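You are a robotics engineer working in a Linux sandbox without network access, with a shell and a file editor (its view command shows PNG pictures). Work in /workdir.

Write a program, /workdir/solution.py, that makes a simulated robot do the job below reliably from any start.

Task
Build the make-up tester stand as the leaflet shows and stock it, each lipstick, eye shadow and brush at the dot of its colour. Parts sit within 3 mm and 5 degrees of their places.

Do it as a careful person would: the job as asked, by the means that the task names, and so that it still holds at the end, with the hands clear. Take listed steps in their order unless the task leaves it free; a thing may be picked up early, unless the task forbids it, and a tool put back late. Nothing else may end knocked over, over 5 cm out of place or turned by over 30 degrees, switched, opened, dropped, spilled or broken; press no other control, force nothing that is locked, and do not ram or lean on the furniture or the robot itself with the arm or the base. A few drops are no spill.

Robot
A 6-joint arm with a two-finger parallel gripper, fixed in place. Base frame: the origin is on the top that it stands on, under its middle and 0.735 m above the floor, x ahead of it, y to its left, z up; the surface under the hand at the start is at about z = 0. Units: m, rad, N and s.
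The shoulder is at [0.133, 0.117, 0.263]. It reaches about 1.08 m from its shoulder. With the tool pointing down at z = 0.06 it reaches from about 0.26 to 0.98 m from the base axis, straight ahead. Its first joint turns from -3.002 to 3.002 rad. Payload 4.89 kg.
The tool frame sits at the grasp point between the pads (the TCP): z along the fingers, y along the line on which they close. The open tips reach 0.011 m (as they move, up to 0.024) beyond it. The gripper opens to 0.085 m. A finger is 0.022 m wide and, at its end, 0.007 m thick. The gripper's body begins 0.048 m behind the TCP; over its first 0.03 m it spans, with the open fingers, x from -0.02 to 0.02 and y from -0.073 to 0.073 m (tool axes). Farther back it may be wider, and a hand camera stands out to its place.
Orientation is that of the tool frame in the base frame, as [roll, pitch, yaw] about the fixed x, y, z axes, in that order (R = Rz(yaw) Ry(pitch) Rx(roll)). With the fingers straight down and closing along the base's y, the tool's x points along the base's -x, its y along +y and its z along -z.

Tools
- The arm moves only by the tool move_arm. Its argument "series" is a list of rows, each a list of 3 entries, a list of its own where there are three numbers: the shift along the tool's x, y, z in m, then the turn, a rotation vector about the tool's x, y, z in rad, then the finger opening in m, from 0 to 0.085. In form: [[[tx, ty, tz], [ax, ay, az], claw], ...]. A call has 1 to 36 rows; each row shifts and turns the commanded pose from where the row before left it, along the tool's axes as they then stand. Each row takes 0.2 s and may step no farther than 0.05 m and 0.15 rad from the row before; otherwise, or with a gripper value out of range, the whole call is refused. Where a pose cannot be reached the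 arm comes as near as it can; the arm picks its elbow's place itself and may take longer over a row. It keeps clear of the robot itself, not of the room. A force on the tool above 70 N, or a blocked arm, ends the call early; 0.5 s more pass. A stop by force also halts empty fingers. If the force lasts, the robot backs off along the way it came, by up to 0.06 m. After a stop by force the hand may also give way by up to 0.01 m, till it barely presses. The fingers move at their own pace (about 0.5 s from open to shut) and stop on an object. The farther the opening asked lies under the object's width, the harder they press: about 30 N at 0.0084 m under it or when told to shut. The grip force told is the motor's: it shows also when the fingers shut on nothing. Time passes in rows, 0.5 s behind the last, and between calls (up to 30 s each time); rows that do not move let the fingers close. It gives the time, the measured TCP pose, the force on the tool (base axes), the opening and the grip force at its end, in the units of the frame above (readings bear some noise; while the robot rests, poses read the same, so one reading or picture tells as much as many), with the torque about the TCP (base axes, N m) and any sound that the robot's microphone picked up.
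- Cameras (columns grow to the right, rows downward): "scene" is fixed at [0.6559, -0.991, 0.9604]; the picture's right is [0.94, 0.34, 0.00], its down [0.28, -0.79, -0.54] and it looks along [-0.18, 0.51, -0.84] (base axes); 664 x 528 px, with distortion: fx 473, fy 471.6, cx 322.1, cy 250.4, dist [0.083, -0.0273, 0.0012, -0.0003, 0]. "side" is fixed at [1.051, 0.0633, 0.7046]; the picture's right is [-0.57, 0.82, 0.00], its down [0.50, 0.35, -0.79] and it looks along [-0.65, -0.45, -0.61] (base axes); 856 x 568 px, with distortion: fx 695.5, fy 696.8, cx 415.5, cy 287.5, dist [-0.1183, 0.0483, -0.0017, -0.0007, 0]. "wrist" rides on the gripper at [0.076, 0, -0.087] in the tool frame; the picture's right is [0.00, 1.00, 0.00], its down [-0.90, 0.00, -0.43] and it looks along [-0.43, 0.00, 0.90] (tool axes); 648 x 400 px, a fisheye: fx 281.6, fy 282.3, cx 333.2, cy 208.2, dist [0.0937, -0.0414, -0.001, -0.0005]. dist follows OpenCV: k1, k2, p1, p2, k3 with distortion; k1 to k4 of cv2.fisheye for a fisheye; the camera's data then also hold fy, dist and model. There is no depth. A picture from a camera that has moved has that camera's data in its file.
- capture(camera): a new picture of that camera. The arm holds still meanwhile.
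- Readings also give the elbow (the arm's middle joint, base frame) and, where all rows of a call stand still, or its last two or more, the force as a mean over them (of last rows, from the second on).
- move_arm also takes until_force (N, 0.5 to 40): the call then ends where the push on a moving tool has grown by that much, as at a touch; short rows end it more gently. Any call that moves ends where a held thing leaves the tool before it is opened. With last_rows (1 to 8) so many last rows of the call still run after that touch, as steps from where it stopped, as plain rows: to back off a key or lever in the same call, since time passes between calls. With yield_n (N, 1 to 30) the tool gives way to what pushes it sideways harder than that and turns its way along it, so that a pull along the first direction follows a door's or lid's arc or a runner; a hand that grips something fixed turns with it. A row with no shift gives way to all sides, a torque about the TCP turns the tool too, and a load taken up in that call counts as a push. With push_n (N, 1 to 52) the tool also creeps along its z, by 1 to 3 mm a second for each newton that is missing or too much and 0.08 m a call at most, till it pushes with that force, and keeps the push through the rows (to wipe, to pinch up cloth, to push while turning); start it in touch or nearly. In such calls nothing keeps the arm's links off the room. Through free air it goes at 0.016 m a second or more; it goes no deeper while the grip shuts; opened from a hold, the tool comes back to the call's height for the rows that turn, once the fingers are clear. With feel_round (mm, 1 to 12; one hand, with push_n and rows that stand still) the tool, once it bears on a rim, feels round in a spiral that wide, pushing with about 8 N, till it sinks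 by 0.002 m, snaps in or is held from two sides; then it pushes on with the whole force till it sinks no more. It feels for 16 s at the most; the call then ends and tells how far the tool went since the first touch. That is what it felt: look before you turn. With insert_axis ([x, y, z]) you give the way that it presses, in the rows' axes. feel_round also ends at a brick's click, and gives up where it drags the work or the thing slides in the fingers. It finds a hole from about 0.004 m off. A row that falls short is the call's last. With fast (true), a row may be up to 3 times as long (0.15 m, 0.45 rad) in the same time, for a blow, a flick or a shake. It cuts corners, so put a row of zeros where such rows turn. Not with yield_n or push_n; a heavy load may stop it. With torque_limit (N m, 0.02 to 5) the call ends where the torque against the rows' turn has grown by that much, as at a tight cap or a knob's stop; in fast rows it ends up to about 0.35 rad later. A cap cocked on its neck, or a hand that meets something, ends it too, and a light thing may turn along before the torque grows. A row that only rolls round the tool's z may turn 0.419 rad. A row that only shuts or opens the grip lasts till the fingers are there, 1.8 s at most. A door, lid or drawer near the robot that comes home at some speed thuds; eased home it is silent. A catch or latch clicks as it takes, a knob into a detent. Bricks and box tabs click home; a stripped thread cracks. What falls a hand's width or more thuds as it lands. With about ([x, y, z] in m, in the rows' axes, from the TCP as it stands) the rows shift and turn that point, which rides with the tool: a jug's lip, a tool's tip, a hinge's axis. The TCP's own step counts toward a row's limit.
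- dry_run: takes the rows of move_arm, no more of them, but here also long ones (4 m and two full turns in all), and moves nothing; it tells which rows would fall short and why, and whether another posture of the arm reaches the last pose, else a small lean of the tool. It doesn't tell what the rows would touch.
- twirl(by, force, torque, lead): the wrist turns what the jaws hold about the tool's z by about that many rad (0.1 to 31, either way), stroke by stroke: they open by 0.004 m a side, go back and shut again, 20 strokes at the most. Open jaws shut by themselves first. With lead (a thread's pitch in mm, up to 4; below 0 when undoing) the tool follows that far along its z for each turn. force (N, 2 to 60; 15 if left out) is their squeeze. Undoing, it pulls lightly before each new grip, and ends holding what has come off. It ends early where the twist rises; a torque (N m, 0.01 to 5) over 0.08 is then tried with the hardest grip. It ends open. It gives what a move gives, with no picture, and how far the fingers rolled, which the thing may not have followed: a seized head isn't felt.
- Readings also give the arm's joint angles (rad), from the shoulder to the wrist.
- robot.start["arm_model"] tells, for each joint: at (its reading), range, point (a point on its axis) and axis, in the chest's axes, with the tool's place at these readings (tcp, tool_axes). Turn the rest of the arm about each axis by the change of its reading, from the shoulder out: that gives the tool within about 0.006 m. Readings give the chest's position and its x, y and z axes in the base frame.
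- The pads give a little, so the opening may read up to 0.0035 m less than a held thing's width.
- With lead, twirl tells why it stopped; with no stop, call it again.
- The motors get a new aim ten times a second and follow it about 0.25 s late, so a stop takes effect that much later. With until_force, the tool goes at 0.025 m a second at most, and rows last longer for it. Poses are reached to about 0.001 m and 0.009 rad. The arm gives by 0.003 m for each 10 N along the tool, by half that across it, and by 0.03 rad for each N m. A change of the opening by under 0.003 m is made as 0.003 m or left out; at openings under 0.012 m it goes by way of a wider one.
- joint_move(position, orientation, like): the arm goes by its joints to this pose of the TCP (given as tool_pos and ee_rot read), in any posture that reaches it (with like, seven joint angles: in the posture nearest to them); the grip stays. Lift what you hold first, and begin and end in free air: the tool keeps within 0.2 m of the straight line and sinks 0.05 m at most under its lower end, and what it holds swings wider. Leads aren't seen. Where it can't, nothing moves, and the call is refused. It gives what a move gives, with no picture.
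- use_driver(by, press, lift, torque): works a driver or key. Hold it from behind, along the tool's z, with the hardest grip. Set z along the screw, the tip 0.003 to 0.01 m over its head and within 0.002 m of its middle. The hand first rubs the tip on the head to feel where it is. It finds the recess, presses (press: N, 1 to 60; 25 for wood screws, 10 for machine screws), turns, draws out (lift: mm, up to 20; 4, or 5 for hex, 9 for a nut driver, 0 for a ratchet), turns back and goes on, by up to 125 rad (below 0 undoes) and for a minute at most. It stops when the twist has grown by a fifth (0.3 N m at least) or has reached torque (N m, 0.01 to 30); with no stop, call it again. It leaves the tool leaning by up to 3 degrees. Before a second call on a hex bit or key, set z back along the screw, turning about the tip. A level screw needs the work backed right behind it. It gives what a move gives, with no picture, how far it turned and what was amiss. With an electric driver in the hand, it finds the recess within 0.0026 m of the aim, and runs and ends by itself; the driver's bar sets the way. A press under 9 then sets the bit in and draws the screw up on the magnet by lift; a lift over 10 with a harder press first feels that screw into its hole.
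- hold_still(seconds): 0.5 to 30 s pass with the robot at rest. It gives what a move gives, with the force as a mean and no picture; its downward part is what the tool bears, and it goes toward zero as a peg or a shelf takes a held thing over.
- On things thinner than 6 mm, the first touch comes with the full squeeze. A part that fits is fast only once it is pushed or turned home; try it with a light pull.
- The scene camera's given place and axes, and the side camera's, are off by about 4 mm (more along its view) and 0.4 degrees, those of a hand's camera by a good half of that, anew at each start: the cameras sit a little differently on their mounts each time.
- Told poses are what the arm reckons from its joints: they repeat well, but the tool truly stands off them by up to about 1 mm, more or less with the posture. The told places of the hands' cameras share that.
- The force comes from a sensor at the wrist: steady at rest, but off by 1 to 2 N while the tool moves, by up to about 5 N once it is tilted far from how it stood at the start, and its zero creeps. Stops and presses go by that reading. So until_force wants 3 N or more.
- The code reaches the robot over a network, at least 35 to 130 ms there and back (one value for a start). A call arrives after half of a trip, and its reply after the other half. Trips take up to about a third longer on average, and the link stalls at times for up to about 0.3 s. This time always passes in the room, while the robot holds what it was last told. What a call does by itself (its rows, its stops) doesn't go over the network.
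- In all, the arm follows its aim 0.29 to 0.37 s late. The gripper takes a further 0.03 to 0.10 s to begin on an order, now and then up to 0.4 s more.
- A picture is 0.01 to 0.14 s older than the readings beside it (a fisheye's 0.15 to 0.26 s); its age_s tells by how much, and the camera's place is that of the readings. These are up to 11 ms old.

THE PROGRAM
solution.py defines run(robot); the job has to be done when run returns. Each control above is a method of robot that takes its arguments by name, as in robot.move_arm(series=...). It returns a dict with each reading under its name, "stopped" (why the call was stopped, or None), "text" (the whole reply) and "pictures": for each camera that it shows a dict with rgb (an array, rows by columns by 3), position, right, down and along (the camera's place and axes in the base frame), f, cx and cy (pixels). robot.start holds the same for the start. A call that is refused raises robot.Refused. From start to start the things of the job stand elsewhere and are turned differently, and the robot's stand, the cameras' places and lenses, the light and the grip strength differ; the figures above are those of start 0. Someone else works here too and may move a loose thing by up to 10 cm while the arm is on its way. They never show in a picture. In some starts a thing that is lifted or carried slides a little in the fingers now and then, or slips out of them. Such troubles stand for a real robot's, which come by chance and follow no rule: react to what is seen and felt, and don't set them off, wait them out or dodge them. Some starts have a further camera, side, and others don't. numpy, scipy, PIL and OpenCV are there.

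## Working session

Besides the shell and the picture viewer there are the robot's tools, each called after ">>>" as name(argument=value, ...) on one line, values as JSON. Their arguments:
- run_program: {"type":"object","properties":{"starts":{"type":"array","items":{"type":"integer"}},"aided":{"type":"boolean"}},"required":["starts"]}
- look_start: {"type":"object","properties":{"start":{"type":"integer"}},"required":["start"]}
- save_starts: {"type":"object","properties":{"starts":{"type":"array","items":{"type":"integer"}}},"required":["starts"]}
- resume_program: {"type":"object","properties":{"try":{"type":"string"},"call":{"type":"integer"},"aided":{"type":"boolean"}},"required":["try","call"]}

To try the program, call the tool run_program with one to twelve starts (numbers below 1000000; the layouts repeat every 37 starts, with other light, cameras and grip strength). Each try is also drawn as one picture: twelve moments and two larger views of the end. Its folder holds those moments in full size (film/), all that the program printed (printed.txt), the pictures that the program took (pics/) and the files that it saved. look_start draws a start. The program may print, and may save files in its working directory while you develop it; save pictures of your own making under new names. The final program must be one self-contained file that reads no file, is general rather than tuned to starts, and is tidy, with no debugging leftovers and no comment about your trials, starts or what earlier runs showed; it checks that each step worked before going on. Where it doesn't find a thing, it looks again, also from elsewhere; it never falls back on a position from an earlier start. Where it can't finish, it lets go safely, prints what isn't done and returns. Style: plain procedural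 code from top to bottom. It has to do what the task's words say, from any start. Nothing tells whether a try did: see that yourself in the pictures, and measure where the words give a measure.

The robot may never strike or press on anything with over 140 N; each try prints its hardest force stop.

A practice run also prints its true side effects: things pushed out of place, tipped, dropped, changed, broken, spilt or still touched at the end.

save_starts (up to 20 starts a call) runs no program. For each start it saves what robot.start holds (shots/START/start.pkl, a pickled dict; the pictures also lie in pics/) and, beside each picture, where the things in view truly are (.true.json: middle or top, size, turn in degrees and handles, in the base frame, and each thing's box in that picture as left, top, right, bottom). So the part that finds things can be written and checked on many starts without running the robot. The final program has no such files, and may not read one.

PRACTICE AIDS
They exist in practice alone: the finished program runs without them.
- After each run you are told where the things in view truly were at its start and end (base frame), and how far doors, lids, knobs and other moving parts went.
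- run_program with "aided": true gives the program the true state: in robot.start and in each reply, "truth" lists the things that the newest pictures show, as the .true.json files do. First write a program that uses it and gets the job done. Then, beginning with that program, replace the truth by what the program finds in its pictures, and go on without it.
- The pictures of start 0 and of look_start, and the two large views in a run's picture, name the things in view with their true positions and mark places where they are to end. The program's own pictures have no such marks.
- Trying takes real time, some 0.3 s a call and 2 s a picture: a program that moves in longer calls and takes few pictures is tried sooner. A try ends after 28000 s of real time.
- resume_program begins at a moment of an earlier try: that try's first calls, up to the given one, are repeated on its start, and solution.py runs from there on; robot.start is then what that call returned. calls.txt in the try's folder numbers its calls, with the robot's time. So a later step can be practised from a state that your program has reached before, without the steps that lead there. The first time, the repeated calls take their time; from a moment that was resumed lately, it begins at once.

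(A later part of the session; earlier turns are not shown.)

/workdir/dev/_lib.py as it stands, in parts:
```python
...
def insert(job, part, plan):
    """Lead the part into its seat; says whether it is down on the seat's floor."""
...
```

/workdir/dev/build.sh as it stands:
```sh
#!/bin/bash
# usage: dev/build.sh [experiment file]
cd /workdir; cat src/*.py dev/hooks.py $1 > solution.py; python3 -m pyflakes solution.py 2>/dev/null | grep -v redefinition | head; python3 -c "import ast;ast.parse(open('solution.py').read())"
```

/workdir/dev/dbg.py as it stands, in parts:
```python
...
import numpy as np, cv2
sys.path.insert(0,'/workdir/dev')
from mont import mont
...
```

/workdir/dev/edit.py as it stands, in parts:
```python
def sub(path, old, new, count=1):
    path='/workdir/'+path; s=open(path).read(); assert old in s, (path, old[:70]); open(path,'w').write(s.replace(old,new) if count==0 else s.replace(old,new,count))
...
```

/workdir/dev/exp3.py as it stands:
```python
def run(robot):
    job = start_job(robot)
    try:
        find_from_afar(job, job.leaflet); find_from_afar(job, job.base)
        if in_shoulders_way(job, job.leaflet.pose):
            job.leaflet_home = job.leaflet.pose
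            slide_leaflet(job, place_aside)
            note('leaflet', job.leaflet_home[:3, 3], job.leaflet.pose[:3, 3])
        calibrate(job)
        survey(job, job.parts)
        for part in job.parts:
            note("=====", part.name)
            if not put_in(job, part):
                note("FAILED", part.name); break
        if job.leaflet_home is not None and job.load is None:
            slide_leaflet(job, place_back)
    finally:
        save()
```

```bash
cd /workdir; cat src/g_plan.py src/h_look.py
```

```text
# ------------------------------------------------------------------ keeping clear

ACROSS, AHEAD = pose_of(axes=turn(-X * np.pi / 2)), pose_of(axes=turn(Y * np.pi / 2))
TABLE = block(4000, 4000, (-100, 0))
ROBOT_STAND = np.array([block((-125, 155), (-215, 135), (50, 104)), rod(220, (0, 60)),
                        block((-110, -40), (-200, -130), (100, 1200), 35)])
ROBOT_COLUMN = placed(upright(*SHOULDER[:2], 0), [rod(155, (100, 335))])


def arm_blocks(joints):
    """The shoulder's housing, the upper arm, the elbow, the forearm and the wrist's two housings."""
    upper, fore, wrist, _ = arm_at(joints)
    return np.vstack([placed(upper @ ACROSS, [rod(126, (40, 220))]),
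                      placed(upper, [block(104, (86, 190), (0, 425), 52)]),
                      placed(fore @ ACROSS, [rod(126, (-60, 205))]), placed(fore, [rod(96, (0, 392))]),
                      placed(wrist @ ACROSS, [rod(92, (-190, 0))]), placed(wrist @ AHEAD, [rod(92, (-60, 100))])])


def standing(job, but=()):
    """The things whose places are known, without the one in the hand."""
    return [t for t in job.things if t.pose is not None and t is not job.load and not any(t is b for b in but)]


def blocks_of(things):
    return np.vstack([NOTHING] + [placed(thing.pose, thing.shape.blocks) for thing in things])


def obstacles(job, but=()):
    return np.vstack([TABLE, ROBOT_STAND, blocks_of(standing(job, but))] + [part.holder for part in job.parts])


def room(poses, gap, world, load=NOTHING):
    """The clearance of arm, hand and load (blocks in the tool's frame) at each pose; -1 where it is out of reach."""
    joints = [joints_at(pose) for pose in poses]
    reached = [i for i, angles in enumerate(joints) if angles is not None]
    result = np.full(len(poses), -1.0)
    if reached:
        hands = placed([poses[i] for i in reached], np.vstack([hand_blocks(gap), load]))
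        arms = np.array([arm_blocks(joints[i]) for i in reached])
        ends = np.concatenate([hands, arms[:, 5:]], 1)
        result[reached] = np.min([clearance(hands, world), clearance(arms, world, 0.04) - 0.01,
                                  clearance(ends, arms[:, :2], 0.04) - 0.01, clearance(ends, ROBOT_COLUMN)], 0)
    return result


# ------------------------------------------------------------------ ways through the room

def load_blocks(job):
    return NOTHING if job.load is None else placed(job.hold, job.load.shape.blocks)


def raised(pose, rise):
    """A pose this much higher, moved towards or away from the robot as far as the arm needs."""
    out = unit((pose[:3, 3] - SHOULDER) * (1, 1, 0))
    choices = (shifted(pose, Z * rise + out * d) for d in (0, -0.015, 0.015, -0.03, 0.03, -0.06, 0.06, -0.1))
    return next((choice for choice in choices if within_easy_reach(choice)), None) if rise else pose


def lowest(job, pose):
    """The height of the lowest point of the fingers and their load."""
    return bottom_of(placed(pose, np.vstack([hand_blocks(job.gap)[:2], load_blocks(job)])))


def swept(a, b):
    """The poses from a to b with all joints turning evenly."""
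    first, last = joints_at(a), joints_at(b)
    count = int(max(np.abs((last - first) * (1, 1, 1, 0.5, 0.5, 0.5)).max() / 0.06, apart(a, b)[0] / 0.035)) + 1
    return [arm_at(first + (last - first) * i / count)[3] for i in range(count + 1)]


def route(job, start, goal):
    """The lowest clear way from one pose to another: up, across and down. None if there is none."""
    world, load = obstacles(job), load_blocks(job)
    ends = room([start, goal], job.gap, world, load)
    near = length(start[:2, 3] - goal[:2, 3]) < 0.09 and apart(start, goal)[1] < 0.6
    for margin in (0.015, 0.006, min(0.002, max(ends[0] - 0.001, -0.012))):
        for height in np.r_[[0.0] * int(near), np.arange(0.16 if job.load is None else 0.095, 0.4, 0.025)]:
            a, b = (raised(pose, max(0, height - lowest(job, pose))) for pose in (start, goal))
            if a is None or b is None or joints_at(a) is None or joints_at(b) is None:
                continue
            across = swept(a, b)
            free = room(across, job.gap, world, load)
            if free.min() < (margin if height else min(margin, max(0.7 * ends.min(), 0.002))) or free[-1] < 0:
                continue
            if all(room(line(end, top, 0.012), job.gap, world, load).min() > min(0.002, free - 0.001)
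                   for end, top, free in zip((start, goal), (a, b), ends) if joints_at(end) is not None):
                return [a] + across + [b, goal]
    return None


def travel(job, goal):
    """Take the hand to a pose by a clear way; says whether it got there."""
    for _ in range(2):
        way = route(job, job.hand, goal)
        if way is None or move(job, way):
            return False
        distance, angle = apart(job.hand, goal)
        if distance < 0.004 and angle < 0.03:
            return True
    return False


def effort(a, b):
    """A measure of the joints' work between two poses."""
    first, last = joints_at(a), joints_at(b)
    return 0 if first is None else np.abs((last - first) * (1, 1, 1, 0.5, 0.5, 0.5)).max()


def view_from_above(job, point, distance, others=(), heading=None):
    """A new picture of a point from about this distance, from elsewhere than the other views; or None."""
    sight, poses, costs = turn(-Y * 0.2)[:, 2], [], []
    for lean in [0 * Z] + list(circle(6) * 0.3) + list(circle(6) * 0.6):
        for yaw in np.arange(12) * np.pi / 6:
            axes = turn(lean) @ turn(Z * yaw) @ DOWN
            eye = point - distance * axes @ sight
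            pose = pose_of(eye - axes @ job.camera[:3, 3], axes)
            spread = min([angle_between(eye - point, view.pose[:3, 3] - point) for view in others], default=1)
            if spread > 0.33 and lowest(job, pose) > 0.3 * distance and within_easy_reach(pose):
                poses.append(pose)
                costs.append(effort(job.hand, pose) + 3 * angle_between(eye - point, Z) + length(lean)
                             + (0 if heading is None else 2 * abs(wrapped(yaw_of(pose) - heading))))
    free = room(poses, job.gap, obstacles(job), load_blocks(job))
    for i in [i for i in np.argsort(costs) if free[i] > 0.016][:5]:
        if travel(job, poses[i]):
            return snapshot(job)
    return None


def views_of(job, point, distance, count=2):
    views = []
    for _ in range(count):
        view = view_from_above(job, np.asarray(point, float), distance, views)
        views += [view] * (view is not None)
    return views


# ------------------------------------------------------------------ knowing where things are

def middle_of(thing, pose=None):
    return carried(thing.pose if pose is None else pose, thing.points.mean(0))


def is_upright(pose):
    return pose[2, 2] > 0.95


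def screens_for(job, thing, views=()):
    """What may hide a thing's edges."""
    loads = [placed(view.hand @ job.hold, job.load.shape.blocks) for view in views
             if job.load is not None and job.load is not thing and view.hand is not None]
    return np.vstack([obstacles(job, [thing])[1:]] + loads[-1:])


def measure(job, views, thing, guess, rough=False):
    """Fit a thing at rest to the pictures, near a guess."""
    screens, pivot = screens_for(job, thing, views), thing.points.mean(0)
    lever = 0 if thing.period == 0 and is_upright(guess) else np.ptp(carried(guess, thing.points), axis=0)[:2].max() / 2
    if rough:
        yaws = np.arange(-5, 5) * np.pi / 10 if 0 < lever < 0.02 else [0]
        starts = [nudged(guess, np.r_[np.zeros(5), yaw], np.eye(3), pivot) for yaw in yaws]
        guess = max((best_nearby(views, thing.shape, start, screens, pivot, lever) for start in starts),
                    key=lambda option: option[0])[1]
    lean = 0.015 if thing.kind in ("post", "mirror", "brush", "leaflet") or not is_upright(guess) else 0.003
    rise, lean = (0.003, lean) if len(views) > 1 else (2e-5, 2e-4)
    freedom = [0.008, 0.008, rise, lean, lean, 0.08 if lever else 1e-4]
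    return fit_shape(views, thing.shape, guess, freedom, screens, pivot=pivot, reaches=(4, 3, 2, 2))


def overlaps(job, thing, pose):
    others = [other for other in standing(job, [thing]) if not (thing is job.base and other.done)]
    return clearance(placed([pose], thing.shape.blocks), blocks_of(others))[0] < -0.005


def settle(job, thing, pose):
    """Note where a thing is. The base takes along what is built on it; a tall part off the base has a holder."""
    if thing.period == np.pi and thing.last is not None and pose[:3, 0] @ thing.last[:3, 0] < -0.7:
        pose = pose @ upright(0, 0, 0, np.pi) if pose[:3, 2] @ thing.last[:3, 2] > 0.7 else pose
    if thing is job.base and thing.last is not None:
        for part in [part for part in job.parts if part.done]:
            part.pose = pose @ inverse(thing.last) @ part.pose
    if thing.kind in HOLDERS and is_upright(pose) and not thing.done:
        thing.holder = placed(pose, HOLDERS[thing.kind])
    thing.pose = thing.last = pose


def guesses(job, views, thing, middle, radius, fallen):
    """The poses near a place at which the pictures may show a thing, with their scores."""
    screens = screens_for(job, thing, views)
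    if not thing.looks:
        return plate_candidates(views, thing, middle, radius, screens) if len(views) > 1 and not fallen else []
    return [guess for rest in (thing.rests[1:] if fallen else thing.rests[:1])
            for guess in candidates(views, thing, rest, middle, radius, screens)]


def twins(a, b):
    """Whether two things differ in their colours at most."""
    return a is b or a.kind == b.kind != "brush"


def sort_by_colour(things):
    """Deal out the places of the lipsticks, and those of the eye shadows, so that the colours agree best in all."""
    for kind in ("lipstick", "shadow"):
        group = [thing for thing in things if thing.kind == kind]
        found = [(thing.pose, thing.shades) for thing in group if thing.pose is not None]
        if found:
            costs = [[np.nansum(((shades - tones([look.colour for look in painted(thing)])) * (1, 1, 0.4)) ** 2)
                      for thing in group] for _, shades in found]
            note("costs", kind, np.array(costs))
            for thing in group:
                thing.pose = None
            for i, j in zip(*linear_sum_assignment(costs)):
                group[j].pose, group[j].shades = found[i]
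                group[j].last = group[j].pose


def find_things(job, views, things, middle, radius):
    """Look for some things near a place, first upright and then fallen; those that are found get their poses."""
    missing = [thing for thing in things if thing.pose is None]
    for fallen in (False, True) if views else ():
        sightings = []
        for thing in [thing for thing in missing if thing.pose is None]:
            screens = screens_for(job, thing, views)
            for score, guess in guesses(job, views, thing, middle, radius, fallen):
                if score > 0.12 and not overlaps(job, thing, guess):
                    fit = measure(job, views, thing, guess, rough=True)
                    proof = colour_proof(views, thing, fit.pose, screens)
                    note("sight", thing.name, middle_of(thing, fit.pose), fit.pose[2, 2], score, proof, fit.share, fit.support)
                    if fit.share > (0.48 if fallen else 0.44) and fit.support > 0.25 and proof > 0.25:
                        sightings.append((fit.support * fit.share * proof, thing, fit.pose))
        for _, seen, pose in sorted(sightings, key=lambda sighting: -sighting[0]):
            thing = next((t for t in [seen] + missing if t.pose is None and twins(t, seen)), None)
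            if thing is not None and not overlaps(job, thing, pose):
                settle(job, thing, pose)
                shown = tones_shown(views, thing, pose, screens_for(job, thing, views))
                thing.shades = np.array([np.median(t, 0) if len(t) else np.full(3, np.nan) for t in shown])
    sort_by_colour(missing)


def find_again(job, views, thing, radius):
    """Look for a thing near where it was; says whether it was found. If not, it keeps its former pose."""
    former, thing.pose = thing.pose, None
    find_things(job, views, [thing], middle_of(thing, former), radius)
    found = thing.pose is not None
    thing.pose = thing.pose if found else former
    return found


def confirm(job, views, thing):
    """Measure a thing where it should be; says whether the pictures show it there."""
    fit = measure(job, views, thing, thing.pose, rough=True)
    proof = colour_proof(views, thing, fit.pose, screens_for(job, thing, views))
    note("confirm", thing.name, (fit.pose - thing.pose)[:3, 3] * 1000, proof, fit.share, fit.support)
    if fit.share + 0.25 * proof < 0.45 or fit.support < 0.08 or proof < 0.05:
        return False
    settle(job, thing, fit.pose)
    return True


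def loose_parts(job, place, radius):
    return [part for part in standing(job, [job.base, job.leaflet])
            if not part.done and length((middle_of(part) - place)[:2]) < radius]


def look_over(job, place):
    """Look afresh at all the parts that stand round a place, and for those that are missing."""
    views = views_of(job, place, 0.34, 3)
    doubted = [part for part in loose_parts(job, place, 0.22) if not confirm(job, views, part)]
    for part in doubted:
        part.pose = None
    find_things(job, views, job.parts, place, 0.24)
    for part in doubted:
        part.pose = part.last if part.pose is None else part.pose


def check_neighbours(job, views, place):
    """Look for those loose parts near a place whose colours no longer show where they were."""
    for part in loose_parts(job, place, 0.2):
        if colour_proof(views, part, part.pose, screens_for(job, part, views)) < 0.15:
            note("neighbour", part.name, find_again(job, views, part, 0.13))


def fixed_views(job):
    """A picture from each fixed camera that this start has."""
    names = [name for name in job.robot.start["pictures"] if name != "wrist"]
    return [make_view(job.robot.capture(camera=name)["pictures"][name]) for name in names]


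def hints(job, parts):
    """Where the fixed cameras may show some parts: rows of a part, a place and a weight."""
    arm = np.vstack([arm_blocks(np.delete(job.reading["joint angles"], 2)), placed(job.hand, hand_blocks(job.gap))])
    rows = []
    for view, part in product(fixed_views(job), [part for part in parts if part.looks]):
        screens = np.vstack([arm, screens_for(job, part)])
        for rest in part.rests[:2]:
            for score, pose in candidates([view], part, rest, (0.4, 0), 0.95, screens, 2):
                place = middle_of(part, pose)
                weight = score * np.exp(-(length(place - job.base.pose[:3, 3]) / 0.7) ** 4)
                rows += [(part, place * (1, 1, 0), weight)] * bool(weight > 0.15 and not overlaps(job, part, pose))
    return rows


def find_from_afar(job, thing):
    """Find a large thing with the fixed cameras; failing that, again with the hand elsewhere and with its camera."""
    for attempt in range(5):
        if attempt:
            goal = raised(job.hand, max(0, 0.4 - job.hand[2, 3]))
            if goal is not None and not move(job, [goal]) and attempt > 1:
                travel(job, upright(*SHOULDER[:2], 0, (0.5, -0.9, -0.5)[attempt - 2]) @ inverse(upright(*SHOULDER[:2], 0)) @ goal)
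        for view in fixed_views(job) + [snapshot(job)] * (attempt > 0):
            find_things(job, [view], [thing], (0.4, 0), 0.95)
            if thing.pose is not None:
                return
    raise RuntimeError(f"the {thing.name} was not found")


def calibrate(job):
    """Measure how the hand camera sits on its mount, from views of the base with the hand turned both ways."""
    base, matches, heading = job.base, [], None
    stations = [(0, -0.05, 0.30), (0, 0.05, 0.21), (np.pi, 0.05, 0.21), (np.pi, -0.05, 0.30)]
    for _ in range(12):
        spin, along, distance = stations[len(matches)]
        if not matches:
            swing = np.arctan2(base.pose[1, 3], base.pose[0, 3])
            heading = swing + np.pi / 2
        view = view_from_above(job, carried(base.pose, X * along), distance, heading=heading + spin)
        last, base.pose = base.pose, None
        find_things(job, [view] * (view is not None), [base], last[:3, 3], 0.2)
        if base.pose is None:
            find_from_afar(job, base)
            matches = []
        elif matches and apart(last, base.pose)[0] > 0.015:
            matches = []
        else:
            matches.append(match_edges(view, base.shape, base.pose, NOTHING, 2))
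        if len(matches) == len(stations):
            break
    else:
        raise RuntimeError("the hand camera could not be measured")

    def errors(x):
        for match in matches:
            match.view.pose = match.view.told @ pose_of(x[:3], turn(x[3:6]))
        pose = upright(x[6], x[7], 0, x[8])
        return np.concatenate([edge_errors(m, pose) * np.sqrt(m.weights) for m in matches] + [x[:3] / 0.006, x[3:6] / 0.012])

    first = np.r_[np.zeros(6), base.pose[:2, 3], yaw_of(base.pose)]
    x = least_squares(errors, least_squares(errors, first, x_scale=0.001).x, loss="cauchy", f_scale=0.4, x_scale=0.001).x
    job.mount = pose_of(x[:3], turn(x[3:6]))
    settle(job, base, upright(x[6], x[7], 0, x[8]))
    note("mount", x[:3] * 1000, np.degrees(x[3:6]), np.median(np.abs(errors(x))), np.percentile(np.abs(errors(x)), 90))


def likeliest_place(rows, visited):
    """The middle of the weightiest cluster of hints that have not been visited, or None."""
    rows = [row for row in rows if row[0].pose is None and all(length(row[1] - place) > 0.13 for place in visited)]
    if not rows:
        return None
    places, weights = np.array([row[1] for row in rows]), np.array([row[2] for row in rows]) ** 3
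    near = length(places[:, None] - places) < 0.2
    cluster = near[(near @ weights).argmax()]
    return weights[cluster] @ places[cluster] / weights[cluster].sum()


def survey(job, parts):
    """Find some parts with the hand camera: where the fixed cameras hint at them, and then all round the base."""
    rows, visited = hints(job, parts) + [(part, middle_of(part, part.last) * (1, 1, 0), 2) for part in parts
                                         if part.last is not None], []
    around = [place + job.base.pose[:3, 3] for place in np.vstack([circle(6) * 0.25, circle(10) * 0.48])]
    while any(part.pose is None for part in parts) and len(visited) < 14:
        place = likeliest_place(rows, visited)
        if place is None:
            rows = [(part, place, 1 / length(place - job.base.pose[:3, 3])) for part in parts for place in around]
            place = likeliest_place(rows, visited)
            if place is None:
                break
        visited.append(place)
        note("visit", place)
        look_over(job, place)
    sort_by_colour(parts)
```

```bash
cd /workdir; cat src/i_grip.py src/j_work.py src/k_leaflet.py src/y_start.py
```

```text
# ------------------------------------------------------------------ choosing a grip

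# For each kind, in millimetres and best first: the pairs of faces (their turn about z, and the width between
# them), the places of the pads along x and along z, and how far the thing is drawn out of and led into a seat.
GRIPS = {"leaflet": ([(0, 3), (np.pi, 3)], (0, 40, -40), (290,), 10, 10),
         "riser": ([(0, 30)], (0, 25, -25, 50, -50), (20, 23, 25), 15, 6),
         "lipstick": ([(0, 18)], (0,), (28, 32, 24), 18, 14.5),
         "shadow": ([(0, 36)], (0,), (17,), 12, 6),
         "post": ([(0, 14), (np.pi / 2, 18)], (0,), (105, 120, 85, 65), 28, 18),
         "mirror": ([(0, 4)], (0, 25, -25), (86, 72), 30, 117),
         "header": ([(0, 23)], (0, 20, -20, 40, -40, 58, -58, 75, -75), (20, 25), 18, 11),
         "brush": ([(0, 10.3)], (0,), (66, 55, 44), 28, 18)}


def grips(thing):
    """The ways to hold a thing, best first: their cost, the tool's pose in the thing's frame, and the width."""
    faces, alongs, heights, _, _ = GRIPS[thing.kind]
    own, found = thing.shape.blocks, []
    for (face, (spin, width)), x, (rank, z), depth, tilt in product(enumerate(faces), alongs, enumerate(heights),
                                                                    (9, 4, -1), range(-90, 91, 15)):
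        axes = turn(Z * spin) @ turn(Y * np.radians(tilt)) @ DOWN
        point = np.array([x * MM, own[0, 1], z * MM])
        tool = pose_of(point + axes[:, 2] * (depth * MM - tip_reach(width * MM)), axes)
        cost = 0.3 * face + abs(x) / 60 + 0.15 * rank + (9 - depth) / 10 + (tilt / 45) ** 2 + 0.1 * (tilt != 0)
        found.append((cost, tool, width * MM, placed(tool, hand_blocks(width * MM + 0.002)[2:])))
    free = clearance(np.array([grip[3] for grip in found]), own)
    return sorted([grip[:3] for grip, gap in zip(found, free) if gap > 0.002], key=lambda grip: grip[0])


def likenesses(thing):
    """The turns about its z axis that leave a thing the same."""
    return [upright(0, 0, 0, yaw) for yaw in np.arange(0, 6.28, thing.period or np.pi / 12)]


def backed(pose, distance):
    return shifted(pose, -distance * pose[:3, 2])


def stand_off(thing, pose, tool):
    """How far the hand must back off from a grip for its finger tips to be clear of the thing."""
    local = carried(inverse(tool) @ pose, thing.points)
    return 0.025 + 0.014 - local[np.abs(local[:, 0]) < 0.02, 2].min()


def best_access(job, thing, pose, tool, width, rise):
    """Of the hand poses that hold a thing at a pose with this grip, the best one: cost, likeness and opening."""
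    options = [(like, pose @ like @ tool) for like in likenesses(thing) if within_easy_reach(pose @ like @ tool)]
    floor = placed(upright(*pose[:2, 3], bottom_of(placed(pose, thing.shape.blocks))), [block(400, 400, (-20, 0))])
    ground = np.vstack([obstacles(job, [thing])] + [floor] * int(pose[2, 3] < 0.01))
    options = [option for option, free in zip(options, room([o[1] for o in options], width + 0.006, ground)) if free > 0.0012]
    if not options:
        return None
    away = stand_off(thing, np.eye(4), tool)
    ways = [[hand] + [backed(hand, away * s) for s in (0.25, 0.6, 1)] + [shifted(hand, Z * rise * s) for s in (0.5, 1)]
            for _, hand in options]
    others = [t for t in standing(job, [thing, job.base]) if not (t.done and t.kind == "riser")]
    world, choices = np.vstack([ROBOT_STAND, blocks_of(others)]), []
    for side, extra in ((0.007, 0), (0.003, 0.25)):
        free = room([p for way in ways for p in way], width + 2 * side, world).reshape(len(ways), -1).min(1)
        for (like, hand), way, gap in zip(options, ways, free):
            if gap > 0.0008:
                cost = extra + 2 * max(0, 1 - gap / 0.009) ** 2 + strain(hand) + 0.04 * effort(job.hand, hand)
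                choices.append((cost, like, width + 2 * side, way))
    for cost, like, opening, way in sorted(choices, key=lambda choice: choice[0]):
        if room(way, opening, ground).min() > 0.0008:
            return cost, like, opening
    return None


def strain(pose):
    """A cost that grows as the joints near their limits."""
    joints = joints_at(pose)
    return (np.maximum(0, 1 - np.minimum(joints - JOINT_LOW, JOINT_HIGH - joints) / 0.4) ** 2).sum() * 0.5


def plan_carry(job, thing, target, lead_in):
    """The best grip with which a thing can be both taken and set down at a target pose, or None."""
    best = None
    for cost, tool, width in grips(thing):
        if best is not None and cost > best.cost - 0.15:
            break
        take = best_access(job, thing, thing.pose, tool, width, GRIPS[thing.kind][3] * MM)
        put = take and best_access(job, thing, target, tool, width, lead_in + 0.012)
        if put and (best is None or cost + take[0] + put[0] < best.cost):
            best = SimpleNamespace(cost=cost + take[0] + put[0], tool=take[1] @ tool, width=width, opening=take[2],
                                   spin=put[1] @ inverse(take[1]), release=put[2])
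    return best


# ------------------------------------------------------------------ taking a part

def seat_of(job, part):
    """Where a part belongs, given how the things that are to hold it stand."""
    pose = job.base.pose @ part.seat
    if part.kind == "lipstick":
        holes = carried(job.riser.pose, np.outer(RISER_HOLES, X * MM))
        pose[:2, 3] = holes[length(holes - pose[:3, 3]).argmin(), :2]
    if part.kind in ("mirror", "header"):
        left, right = (carried(post.pose, Z * 0.13) for post in job.posts)
        pose = upright(*(left + right)[:2] / 2, pose[2, 3], np.arctan2(right[1] - left[1], right[0] - left[0]))
    return pose


def depth_of(part):
    return GRIPS[part.kind][4] * MM


def holds(job, width):
    return job.reading["finger_gap"] > max(width - 0.0045, 0.0008) and job.reading["finger_gap"] < width + 0.0025


def side_view(job, pose, point):
    """A picture of a point with the hand turned as at a pose, but from another side than from there; or None."""
    ahead = length(point - carried(pose, job.camera[:3, 3]))
    world, load = obstacles(job), load_blocks(job)
    for back in (0.03, 0.06, 0.09, 0.13):
        places = [pose @ pose_of((x * (ahead + back), y * (ahead + back), -back))
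                  for x, y in ((-0.3, 0.4), (-0.3, -0.4), (0, 0.5), (0, -0.5), (-0.5, 0))]
        for place, free in zip(places, room(places, job.gap, world, load)):
            if free > 0.012 and within_easy_reach(place) and travel(job, place):
                return snapshot(job)
    return view_from_above(job, point, 0.26)


def come_near(job, part):
    """Bring the open hand to just before a part and measure the part from there. Returns the plan, or None."""
    views = []
    for _ in range(4):
        plan = plan_carry(job, part, seat_of(job, part), depth_of(part))
        if plan is None:
            note("no plan")
            part.pose = None
            return None
        start = backed(part.pose @ plan.tool, stand_off(part, np.eye(4), plan.tool))
        job.gap = plan.opening if views else max(plan.opening, 0.05)
        if views and not travel(job, start):
            note("no way")
            return None
        views = views[:1] + [snapshot(job) if views else side_view(job, start, middle_of(part))]
        expected = part.pose
        if views[-1] is None or not confirm(job, views[-1:], part) or len(views) > 1 and not confirm(job, views, part):
            part.pose = None
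            return None
        check_neighbours(job, views[-1:], middle_of(part))
        if len(views) > 1 and length(middle_of(part) - middle_of(part, expected)) < 0.004:
            note("plan", part.name, plan.cost, np.degrees(angle_between(plan.tool[:3, 2], -Z)), plan.tool[:3, 3] * 1000, plan.opening, "at", part.pose[:3, 3] * 1000, part.pose[:2, 2])
            return plan
    return None


def take(job, part, plan):
    """Close in on a part, grip it and lift it clear; says whether it is in the hand."""
    grip, start = part.pose @ plan.tool, job.hand
    move(job, [backed(grip, stand_off(part, np.eye(4), plan.tool))])
    unloaded = job.reading["wrist_force"][2]
    stop = move(job, [backed(grip, 0.004)], until_force=5) or move(job, [grip], until_force=5)
    if not stop:
        move(job, gap=plan.width - 0.009, rest=4)
    note("grip", stop, (inverse(grip) @ job.hand)[:3, 3] * 1000, job.reading["finger_gap"], job.reading["grasp_force"], job.reading["wrist_force"])
    if not stop and holds(job, plan.width):
        hold, grip = inverse(job.hand) @ part.pose, job.hand
        job.load, job.hold = part, shifted(hold, -Y * carried(hold, plan.tool[:3, 3])[1])
        move(job, [shifted(grip, Z * GRIPS[part.kind][3] * MM)], step=0.008, rest=3)
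        note("lifted", job.reading["finger_gap"], job.reading["wrist_force"][2] - unloaded)
        if holds(job, plan.width) and unloaded - job.reading["wrist_force"][2] < 3.2:
            return True
        if holds(job, plan.width):
            move(job, [grip], until_force=10)
        else:
            start = shifted(job.hand, Z * 0.01)
        job.load = None
    move(job, gap=plan.opening, rest=3)
    move(job, [start], step=0.015)
    return False


# ------------------------------------------------------------------ setting a part in its place

def measure_hold(job, view, sure_height):
    """Measure how the part sits in the fingers; it may have slid down or turned between the pads."""
    part, across = job.load, job.hand[:3, 1]
    if part.kind == "mirror":
        return
    guess, pivot = job.hand @ job.hold, inverse(job.hold)[:3, 3]
    axes = np.array([unit(np.cross(across, Z)), across, Z]).T
    kept = fit_shape([view], part.shape, guess, [0.001, 0.001, 0.0001, 0.004, 0.004, 0.004], axes=axes, pivot=pivot)
    slid = fit_shape([view], part.shape, guess, [0.001, 0.001, 0.0001 if sure_height else 0.008, 0.004, 0.08, 0.004],
                     axes=axes, pivot=pivot, reaches=(24, 16, 10, 6, 4, 3, 2, 2))
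    fit = slid if slid.share > kept.share + 0.12 else kept
    for f in (kept, slid):
        note("hold", (f.pose - guess)[:3, 3] @ axes * 1000, np.degrees(turn_of(f.pose[:3, :3] @ guess[:3, :3].T) @ axes), f.share, f.support)
    job.hold = inverse(job.hand) @ fit.pose


def measure_hosts(job, views, part):
    """Measure the base and whatever else is to hold a part; says whether the base is where it was."""
    hosts = [job.base] + {"lipstick": [job.riser], "mirror": job.posts, "header": job.posts}.get(part.kind, [])
    for host in hosts:
        screens = screens_for(job, host, views)
        lean, shift = (0.02, 0.0005) if host.kind == "post" else (1e-4, 0.003)
        fit = fit_shape(views, host.shape, host.pose, [shift, shift, 1e-4, lean, lean, 0.015], screens,
                        reaches=(8, 5, 3, 2, 2))
        note("host", host.name, (fit.pose - host.pose)[:3, 3] * 1000, np.degrees(turn_of(fit.pose[:3, :3] @ host.pose[:3, :3].T)), fit.share, fit.support)
        if fit.share > 0.35:
            settle(job, host, fit.pose)
        elif host is job.base and (fit.share > 0 or part.kind != "lipstick"):
            return False
    return True


def find_base(job):
    for distance in (0.36, 0.45):
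        if find_again(job, views_of(job, job.base.pose[:3, 3], distance), job.base, 0.15):
            return
    job.base.pose = None
    find_from_afar(job, job.base)


def held_over(job, seat, height):
    """The hand's pose at which the part in it is this high over a seat."""
    return shifted(seat, Z * height) @ inverse(job.hold)


def height_over(job, seat):
    return (job.hand @ job.hold)[2, 3] - seat[2, 3]


def aim(job, part, plan):
    """Carry the part over its seat and measure both from there; returns the seat, or None."""
    for _ in range(3):
        above = held_over(job, seat_of(job, part) @ plan.spin, depth_of(part) + 0.014)
        views = []
        if part.kind in ("mirror", "header"):
            for side in (-1, 1):
                if travel(job, above @ pose_of((-0.09, side * 0.045, -0.05))):
                    views.append(snapshot(job))
        if not travel(job, above) or not holds(job, plan.width):
            return None
        view = snapshot(job)
        measure_hold(job, view, False)
        if measure_hosts(job, views or [view], part):
            return seat_of(job, part) @ plan.spin
        find_base(job)
    return None


def lower(job, seat, force):
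    """Lower the part towards a seat until it bears; returns how far it is still above the seat."""
    stop = move(job, [held_over(job, seat, -0.008)], until_force=force)
    note("touch", force, bool(stop), (inverse(seat) @ job.hand @ job.hold)[:3, 3] * 1000, job.reading["wrist_force"], job.reading["ft_torque"])
    return height_over(job, seat)


def insert(job, part, plan):
    """Lead the part into its seat; says whether it is down on the seat's floor."""
    depth = depth_of(part)
    seat = aim(job, part, plan)
    for attempt in range(6):
        if seat is None or not holds(job, plan.width):
            return False
        for height in (0.009, 0.005)[attempt > 0:]:
            move(job, [held_over(job, seat, depth + height)])
        note("over", (inverse(seat) @ job.hand @ job.hold)[:3, 3] * 1000)
        left = lower(job, seat, 4)
        if left > depth - 0.0025 and attempt % 2:
            stop = move(job, rest=3, push_n=10, feel_round=3, insert_axis=(-Z @ job.hand[:3, :3]).tolist())
            note("felt", stop[:60] if stop else None, (inverse(seat) @ job.hand @ job.hold)[:3, 3] * 1000)
            left = height_over(job, seat)
        if 0.0015 < left < depth - 0.0025:
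            left = lower(job, shifted(job.hand @ job.hold, -Z * left), 12)
        if left < min(depth - 0.0025, 0.008) and holds(job, plan.width):
            return True
        move(job, [shifted(job.hand, Z * max(0.007, depth + 0.007 - left))], step=0.008)
        view = snapshot(job)
        measure_hold(job, view, False)
        seat = seat_of(job, part) @ plan.spin if measure_hosts(job, [view], part) else aim(job, part, plan)
    return False


def let_go(job, opening):
    """Open the fingers a little and draw them back from the part."""
    part = job.load
    settle(job, part, job.hand @ job.hold)
    away = stand_off(part, part.pose, job.hand)
    move(job, gap=opening, rest=4)
    job.load = None
    move(job, [backed(job.hand, away)], step=0.012)


def put_back(job, plan):
    """Return the part in the hand to where it was taken from, or else set it down where it is."""
    origin = job.load.last
    if not travel(job, held_over(job, origin, GRIPS[job.load.kind][3] * MM + 0.005)):
        origin = shifted(job.hand @ job.hold, -Z * lowest(job, job.hand))
    lower(job, origin, 4)
    let_go(job, plan.opening)


def note_drop(job):
    """The part has left the fingers: it is to be looked for under the hand."""
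    part, job.load = job.load, None
    part.last, part.pose = job.hand @ job.hold, None
    note("DROP", part.name, part.last[:3, 3])
    move(job, [raised(job.hand, 0.03)])


def sits(job, views, part):
    """Whether the pictures show a part down in its seat; if so, its pose is noted."""
    seat, screens = seat_of(job, part), screens_for(job, part)
    fit = fit_shape(views, part.shape, seat, [0.001, 0.001, 0.002, 0.01, 0.01, 0.01 if part.period else 1e-4], screens,
                    reaches=(4, 3, 2, 2))
    off, proof = middle_of(part, fit.pose) - middle_of(part, seat), colour_proof(views, part, fit.pose, screens)
    note("sits?", part.name, off * 1000, np.degrees(apart(seat, fit.pose)[1]), proof, fit.share, fit.support)
    if fit.share + 0.25 * proof < 0.5 or fit.support < 0.08 or np.abs(off).max() > 0.0025 or apart(seat, fit.pose)[1] > 0.06:
        return False
    settle(job, part, seat)
    return True


def check_seat(job, part, views):
    """Look whether a part sits in its seat, in these views and if need be in new ones; if not, it is no longer done."""
    for distance in (None, 0.22, 0.28):
        views = views_of(job, middle_of(part), distance) if distance else views
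        if not measure_hosts(job, views, part):
            find_base(job)
        if sits(job, views, part):
            return True
    part.pose, part.done = part.pose if confirm(job, views, part) else None, False
    return False


def put_in(job, part):
    """Do one step of the leaflet; says whether the part is seen in its place."""
    for _ in range(7):
        if part.pose is None:
            survey(job, [part])
        if part.pose is None:
            return False
        plan = come_near(job, part)
        if plan is None or not take(job, part, plan):
            continue
        if insert(job, part, plan):
            part.done = True
            let_go(job, plan.release)
            views = [snapshot(job), side_view(job, job.hand, middle_of(part))]
            if check_seat(job, part, [view for view in views if view is not None]):
                return True
        elif holds(job, plan.width):
            put_back(job, plan)
        else:
            note_drop(job)
    return False


# ------------------------------------------------------------------ the leaflet

def in_shoulders_way(job, pose):
    sweep = np.array([arm_blocks([swing, 0, 1, 1, 1, 0])[:2] for swing in np.arange(-2.4, 1.1, 0.1)])
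    return clearance(sweep, placed(pose, job.leaflet.shape.blocks)).min() < 0.02


def look_at_leaflet(job):
    """Measure the leaflet with the hand camera; returns the views."""
    leaflet = job.leaflet
    for _ in range(3):
        views, last, leaflet.pose = views_of(job, carried(leaflet.pose, (0.1, 0, 0.12)), 0.4), leaflet.pose, None
        find_things(job, views, [leaflet], middle_of(leaflet, last), 0.3)
        if leaflet.pose is not None:
            return views
        find_from_afar(job, leaflet)
    return []


def slide_leaflet(job, choose_target):
    """Take the leaflet by its upper edge and move it, just off the table, to the pose that a function picks."""
    leaflet = job.leaflet
    for _ in range(4):
        views = look_at_leaflet(job)
        target = choose_target(job, views)
        if target is None or apart(target, leaflet.pose)[0] < 0.012:
            return
        plan = plan_carry(job, leaflet, target, 0)
        if plan is None:
            return
        grip, goal = leaflet.pose @ plan.tool, target @ plan.tool
        away, opening = stand_off(leaflet, leaflet.pose, grip), 0.03
        job.gap = opening
        if not travel(job, backed(grip, away)):
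            return
        if not move(job, [grip], until_force=5):
            move(job, gap=0, rest=4)
            note("leaflet gap", job.reading["finger_gap"], job.reading["wrist_force"])
            if job.reading["finger_gap"] > 0.0004:
                goal = shifted(job.hand, goal[:3, 3] - grip[:3, 3])
                stop = move(job, [shifted(job.hand, Z * 0.006), shifted(goal, Z * 0.006)], step=0.012)
                note("carried", stop, job.reading["wrist_force"], job.reading["finger_gap"])
                move(job, [shifted(job.hand, -Z * 0.006)], step=0.003)
                leaflet.pose = job.hand @ inverse(plan.tool)
        move(job, gap=opening, rest=3)
        move(job, [backed(job.hand, away)], step=0.02)


def place_aside(job, views):
    """The nearest free pose along the table at which the leaflet is out of the shoulder's sweep."""
    leaflet, pose = job.leaflet, job.leaflet.pose
    if not in_shoulders_way(job, shifted(pose, 0.01 * unit(pose[:3, 3] - SHOULDER) * (1, 1, 0))):
        return None
    along = pose[:3, 0] * np.sign(pose[:3, 0] @ (pose[:3, 3] - SHOULDER))
    back = unit(pose[:3, 1] * (1, 1, 0))
    small = [part for part in job.parts if part.kind in ("lipstick", "shadow") and part.pose is None]
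    find_things(job, views[:1], small, pose[:3, 3] + 0.3 * along, 0.15)
    world, choices = np.vstack([ROBOT_STAND, blocks_of(standing(job, [leaflet]))]), []
    for slant in (0.45, 0.8, 0.2):
        way = [shifted(pose, (along + slant * back) * d) for d in np.arange(0.02, 0.26, 0.01)]
        last = next((i for i, station in enumerate(way) if not in_shoulders_way(job, station)), len(way) - 1)
        choices.append((clearance(placed(way[:last + 1], leaflet.shape.blocks), world, 0.008).min(), way[last]))
    for part in small:
        part.pose = None
    return max(choices, key=lambda choice: choice[0])[1]


def place_back(job, _):
    """The free pose that is nearest to where the leaflet stood."""
    back = unit(job.leaflet_home[:3, 1] * (1, 1, 0))
    choices = [shifted(job.leaflet_home, back * d) for d in (0.012, 0.02, 0.03, 0.04)]
    free = clearance(placed(choices, job.leaflet.shape.blocks), blocks_of(standing(job, [job.leaflet])), 0.005)
    return choices[free.argmax()]


# ------------------------------------------------------------------ the job

def start_job(robot):
    job = SimpleNamespace(robot=robot, gap=OPEN, mount=np.eye(4), load=None, hold=None,
                          leaflet=make_leaflet(), base=make_base(), parts=make_parts(), leaflet_home=None)
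    job.riser, job.posts = job.parts[0], [part for part in job.parts if part.kind == "post"]
    job.things = [job.leaflet, job.base] + job.parts
    note_reading(job, robot.start)
    job.camera = inverse(job.hand) @ make_view(robot.start["pictures"]["wrist"]).told
    return job
```

```bash
cd /workdir; cat dev/lf.py dev/edit.py dev/n.sh dev/data.py dev/show.py dev/ls.py; ls shots | head -50
```

```text
from data import *
import multiprocessing as mp
def one(run):
    job,D,V=load(run); out=[]
    ii=[i for i,e in enumerate(D['log']) if e['tag'].startswith('view_f') and all(x['poses']['riser'] is None for x in D['log'][:i+1])]
    N=[float(l.split()[0]) for l in open(f'/workdir/runs/{run}/notes.txt') if 'leaflet [' in l and 'sight' not in l]
    ii=[i for i in ii if D['log'][i]['t']<=N[-1]+.01]
    for a in range(0,len(ii)-1,2):
        last=D['log'][ii[a]]['poses']['leaflet']; job.leaflet.pose=None; rows=[]
        L['note']=lambda *x: rows.append(np.r_[x[2][:2],x[4:]].round(2).tolist()) if x[0]=='sight' else None
        find_things(job,[V[ii[a]],V[ii[a+1]]],[job.leaflet],middle_of(job.leaflet,last),.3)
        out.append((ii[a],job.leaflet.pose is not None,middle_of(job.leaflet,last)[:2].round(2).tolist(),rows[:2]))
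    return run,out
for run,out in mp.Pool(2).map(one,[f'008_start{s}' for s in(3,9,24,33,15)],1):
    for o in out: print(run,*o)
def sub(path, old, new, count=1):
    path='/workdir/'+path; s=open(path).read(); assert old in s, (path, old[:70]); open(path,'w').write(s.replace(old,new) if count==0 else s.replace(old,new,count))
def cut(path, a, b, new=''):
    path='/workdir/'+path; s=open(path).read(); i=s.index(a); j=s.index(b,i) if b else len(s); open(path,'w').write(s[:i]+new+s[j:])
#!/bin/bash
# condensed notes: n.sh run [from-pattern]
awk -v p="$2" 'p==""||$0~p{f=1} f' /workdir/runs/$1*/notes.txt | grep -v " sight " | sed -E 's/stopped in row [0-9]+: [a-z ;,'"'"']*/STOP /; s/([0-9]\.[0-9]{2})[0-9]+/\1/g; s/, /,/g' | cut -c1-${3:-150}
from dbg import *
import time,re
L=lib(); globals().update({k:v for k,v in L.items() if not k.startswith('__')})
def nt(*a): print(*[np.round(x,3) if isinstance(x,(np.ndarray,float,np.floating)) else x for x in a])
L['note']=lambda *a:None
from fake import Fake
S8=[0,1,7,12,4,3,9,24,33,5,15]
def load(run):
    s=int(run.split('start')[1]); D=pickle.load(open(f'/workdir/runs/{run}/log.pkl','rb'))
    P=sorted(glob.glob(f'/workdir/runs/{run}/pics/*_wrist.png'))[1:]
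    job=start_job(Fake(s%37,L)); job.mount=D['mount']
    job.leaflet.pose=D['poses']['leaflet']; job.base.pose=D['poses']['base']
    assert len(P)==len(D['log']),(len(P),len(D['log']))
    class Lazy(dict):
        def __missing__(s,i):
            e=D['log'][i]; s[i]=make_view(picture(P[i]),job.mount,e['hand'],e['gap']); s[i].file=P[i]; return s[i]
    return job,D,Lazy()
def visits(run):
    job,D,V=load(run)
    N=[l for l in open(f'/workdir/runs/{run}/notes.txt') if ' visit ' in l]
    ts=[float(l.split()[0]) for l in N]+[1e9]; pl=[np.array(eval(l.split('visit')[1])) for l in N]
    return job,[(p,[V[i] for i,e in enumerate(D['log']) if a<e['t']<=b+0.05 and e['t']>a+0.1]) for p,a,b in zip(pl,ts,ts[1:])]
def tpose(T,name):
    n={'riser':'lipstick riser'}.get(name,name)
    if n not in T: return None
    t=T[n]; m=t.get('middle') or t.get('centre'); return np.array(m),t
if __name__=='__main__': print(list(truth(0).values())[1])
from data import *
# usage: show.py run name idx... : overlays of a thing at its logged (next) pose
run,name=sys.argv[1:3]; job,D,V=load(run); t=[x for x in job.things if x.name==name][0]
ims=[]; sc=float(os.environ.get('SC',1.4)); W=int(os.environ.get('W',560)); N=int(os.environ.get('N',3))
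for a in sys.argv[3:]:
    i=int(a); e0=D['log'][i]; e=D['log'][min(i+1,len(D['log'])-1)]; pose=e0['hand']@(e if e['load']==name else e0)['hold'] if e0['load']==name else e['poses'][name]
    if pose is None: pose=e0['poses'][name]
    ims.append(draw(L,V[i],[(t.shape,pose)] if pose is not None else [(job.base.shape,e0['poses']['base'])],sc,(W,min(W,int(400*sc)))))
cv2.imwrite('/workdir/v/a.png',np.vstack([np.hstack(ims[i:i+N]+[ims[0]*0]*(N-len(ims[i:i+N]))) for i in range(0,len(ims),N)]))
import pickle,sys
D=pickle.load(open(f'/workdir/runs/{sys.argv[1]}/log.pkl','rb'))
print('; '.join(f"{i} {e['t']:.0f} {e['tag'].split('<')[0][:6]}" for i,e in enumerate(D['log']) if float(sys.argv[2])<=e['t']<=float(sys.argv[3])))
0
1
10
11
12
13
14
15
16
17
18
19
2
20
21
22
23
24
25
26
27
28
29
3
30
31
32
33
34
35
36
4
5
6
7
8
9
```

```bash
cd /workdir; cat > /tmp/e.py <<'E'
import sys; sys.path.insert(0,'/workdir/dev')
from edit import *
sub('src/h_look.py','''                    if fit.share > (0.48 if fallen else 0.44) and fit.support > 0.25 and proof > 0.25:
''','''                    share, colours = (0.34, 0.15) if thing is job.leaflet else (0.48 if fallen else 0.44, 0.25)
                    if fit.share > share and fit.support > 0.25 and proof > colours:
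''')
E
python3 /tmp/e.py; dev/build.sh dev/exp3.py; cd dev; time python3 lf.py
```

```text
008_start3 2 True [0.39, 0.23] [[0.4, 0.24, 0.43, 0.46, 0.63, 0.5], [0.4, 0.24, 0.24, 0.15, 0.22, 0.17]]
008_start3 4 True [0.42, 0.29] [[0.42, 0.3, 0.43, 0.44, 0.68, 0.57], [0.42, 0.31, 0.26, 0.21, 0.31, 0.25]]
008_start3 7 True [0.39, 0.23] [[0.42, 0.3, 0.35, 0.38, 0.56, 0.45], [0.28, 0.18, 0.22, 0.21, 0.2, 0.13]]
008_start3 9 False [0.42, 0.29] []
008_start3 11 True [0.42, 0.29] [[0.42, 0.3, 0.45, 0.89, 0.96, 0.27], [0.43, 0.31, 0.42, 0.36, 0.27, 0.07]]
008_start3 13 False [0.42, 0.29] [[0.42, 0.3, 0.37, 0.65, 0.85, 0.19], [0.42, 0.27, 0.28, 0.35, 0.18, 0.05]]
008_start9 2 True [0.34, 0.18] [[0.34, 0.18, 0.23, 0.22, 0.37, 0.28], [0.15, 0.08, 0.22, 0.22, 0.22, 0.08]]
008_start9 5 False [0.34, 0.18] [[0.15, 0.08, 0.22, 0.22, 0.22, 0.08], [0.16, 0.09, 0.21, 0.21, 0.28, 0.11]]
008_start9 8 True [0.34, 0.18] [[0.13, 0.1, 0.25, 0.9, 0.18, 0.05], [0.34, 0.18, 0.24, 0.22, 0.39, 0.29]]
008_start9 11 True [0.39, 0.33] [[0.39, 0.33, 0.26, 0.27, 0.53, 0.49], [0.39, 0.33, 0.23, 0.27, 0.53, 0.49]]
008_start9 14 True [0.34, 0.18] [[0.38, 0.33, 0.24, 0.21, 0.5, 0.39], [0.39, 0.33, 0.24, 0.28, 0.51, 0.4]]
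008_start9 17 True [0.34, 0.18] [[0.39, 0.34, 0.26, 0.21, 0.53, 0.4], [0.47, 0.33, 0.17, 0.1, 0.13, 0.11]]
008_start9 19 False [0.39, 0.33] []
008_start9 21 False [0.39, 0.33] []
008_start9 23 False [0.39, 0.33] [[0.39, 0.34, 0.24, 0.36, 0.57, 0.2], [0.39, 0.32, 0.22, 0.36, 0.3, 0.1]]
008_start9 25 False [0.39, 0.33] [[0.39, 0.34, 0.3, 0.47, 0.47, 0.06], [0.39, 0.33, 0.28, 0.35, 0.38, 0.05]]
008_start9 27 False [0.39, 0.33] [[0.47, 0.25, 0.27, 0.35, 0.0, 0.0], [0.25, 0.22, 0.26, 0.24, 0.37, 0.08]]
008_start9 29 False [0.39, 0.33] [[0.58, 0.34, 0.24, 0.33, 0.27, 0.09], [0.39, 0.34, 0.22, 0.36, 0.54, 0.17]]
008_start24 2 True [0.34, 0.17] [[0.34, 0.17, 0.29, 0.23, 0.44, 0.33], [0.34, 0.18, 0.27, 0.18, 0.35, 0.27]]
008_start24 5 True [0.34, 0.17] [[0.34, 0.17, 0.29, 0.23, 0.45, 0.34], [0.34, 0.17, 0.28, 0.23, 0.45, 0.34]]
008_start24 8 True [0.34, 0.17] [[0.34, 0.17, 0.28, 0.22, 0.44, 0.34], [0.34, 0.17, 0.26, 0.22, 0.44, 0.33]]
008_start24 11 True [0.4, 0.31] [[0.4, 0.32, 0.34, 0.31, 0.56, 0.53], [0.39, 0.58, 0.21, 0.13, 0.11, 0.06]]
008_start24 14 True [0.34, 0.17] [[0.4, 0.32, 0.36, 0.37, 0.61, 0.5], [0.38, 0.3, 0.31, 0.2, 0.5, 0.41]]
008_start24 17 True [0.34, 0.17] [[0.4, 0.32, 0.38, 0.38, 0.61, 0.48], [0.4, 0.32, 0.36, 0.38, 0.6, 0.47]]
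008_start24 19 False [0.4, 0.31] []
008_start24 21 False [0.4, 0.31] []
008_start24 23 True [0.4, 0.31] [[0.4, 0.31, 0.4, 0.4, 0.81, 0.29], [0.4, 0.3, 0.29, 0.42, 0.26, 0.09]]
008_start33 2 True [0.34, 0.17] [[0.33, 0.17, 0.32, 0.35, 0.59, 0.5], [0.33, 0.16, 0.23, 0.22, 0.27, 0.23]]
008_start33 4 True [0.39, 0.32] [[0.39, 0.32, 0.34, 0.34, 0.57, 0.55], [0.39, 0.32, 0.29, 0.34, 0.57, 0.55]]
008_start33 6 False [0.39, 0.32] []
008_start33 8 False [0.39, 0.32] [[0.27, 0.27, 0.33, 0.89, 0.06, 0.01], [0.29, 0.29, 0.33, 0.88, 0.07, 0.01]]
008_start33 10 False [0.39, 0.32] [[0.39, 0.32, 0.28, 0.4, 0.63, 0.22], [0.39, 0.32, 0.27, 0.38, 0.38, 0.13]]
008_start33 12 False [0.39, 0.32] [[0.39, 0.32, 0.44, 0.45, 0.81, 0.2], [0.38, 0.35, 0.4, 0.33, 0.18, 0.04]]
008_start33 14 True [0.39, 0.32] [[0.39, 0.32, 0.55, 0.86, 0.78, 0.39], [0.39, 0.33, 0.52, 0.65, 0.34, 0.17]]
008_start33 16 True [0.39, 0.32] [[0.39, 0.32, 0.49, 0.64, 0.7, 0.28], [0.39, 0.32, 0.46, 0.61, 0.52, 0.2]]
008_start15 2 True [0.43, -0.12] [[0.42, -0.11, 0.37, 0.28, 0.54, 0.41], [0.79, -0.04, 0.18, 0.1, 0.09, 0.06]]
008_start15 5 True [0.43, -0.12] [[0.42, -0.11, 0.36, 0.29, 0.54, 0.4], [0.41, -0.13, 0.22, 0.2, 0.23, 0.17]]
008_start15 8 True [0.43, -0.12] [[0.42, -0.11, 0.34, 0.27, 0.53, 0.4], [0.43, -0.1, 0.22, 0.15, 0.22, 0.16]]
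008_start15 11 True [0.52, -0.08] [[0.51, -0.07, 0.35, 0.27, 0.5, 0.37], [0.49, -0.07, 0.28, 0.2, 0.45, 0.33]]
008_start15 14 True [0.43, -0.12] [[0.51, -0.07, 0.33, 0.32, 0.58, 0.46], [0.51, -0.08, 0.3, 0.32, 0.58, 0.46]]
008_start15 17 True [0.43, -0.12] [[0.51, -0.07, 0.35, 0.31, 0.52, 0.44], [0.53, -0.07, 0.23, 0.07, 0.16, 0.13]]
008_start15 20 True [0.43, -0.12] [[0.51, -0.07, 0.36, 0.29, 0.56, 0.42], [0.52, -0.08, 0.29, 0.2, 0.49, 0.38]]
008_start15 23 True [0.43, -0.12] [[0.51, -0.07, 0.36, 0.29, 0.56, 0.43], [0.5, -0.11, 0.22, 0.09, 0.19, 0.15]]
008_start15 26 True [0.43, -0.12] [[0.51, -0.07, 0.36, 0.29, 0.57, 0.43], [0.52, -0.08, 0.3, 0.2, 0.5, 0.38]]
008_start15 29 True [0.43, -0.12] [[0.51, -0.08, 0.32, 0.27, 0.55, 0.41], [0.5, -0.11, 0.2, 0.08, 0.19, 0.15]]
008_start15 32 True [0.43, -0.12] [[0.51, -0.08, 0.37, 0.28, 0.55, 0.41], [0.52, -0.08, 0.29, 0.2, 0.49, 0.38]]
008_start15 35 True [0.43, -0.12] [[0.51, -0.08, 0.37, 0.3, 0.6, 0.45], [0.49, -0.1, 0.21, 0.13, 0.2, 0.16]]
008_start15 38 False [0.43, -0.12] []
008_start15 40 False [0.43, -0.12] []
008_start15 42 False [0.43, -0.12] [[0.35, 0.04, 0.22, 0.16, 0.08, 0.02], [0.34, 0.06, 0.21, 0.16, 0.09, 0.02]]
008_start15 44 False [0.43, -0.12] [[0.51, -0.08, 0.4, 0.67, 0.55, 0.08]]
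008_start15 46 True [0.43, -0.12] [[0.51, -0.08, 0.49, 0.66, 0.66, 0.32], [0.52, -0.06, 0.44, 0.39, 0.22, 0.11]]
008_start15 48 False [0.43, -0.12] [[0.22, -0.51, 0.16, 0.15, 0.25, 0.09]]
real	0m15.478s
user	0m22.089s
sys	0m1.246s
```

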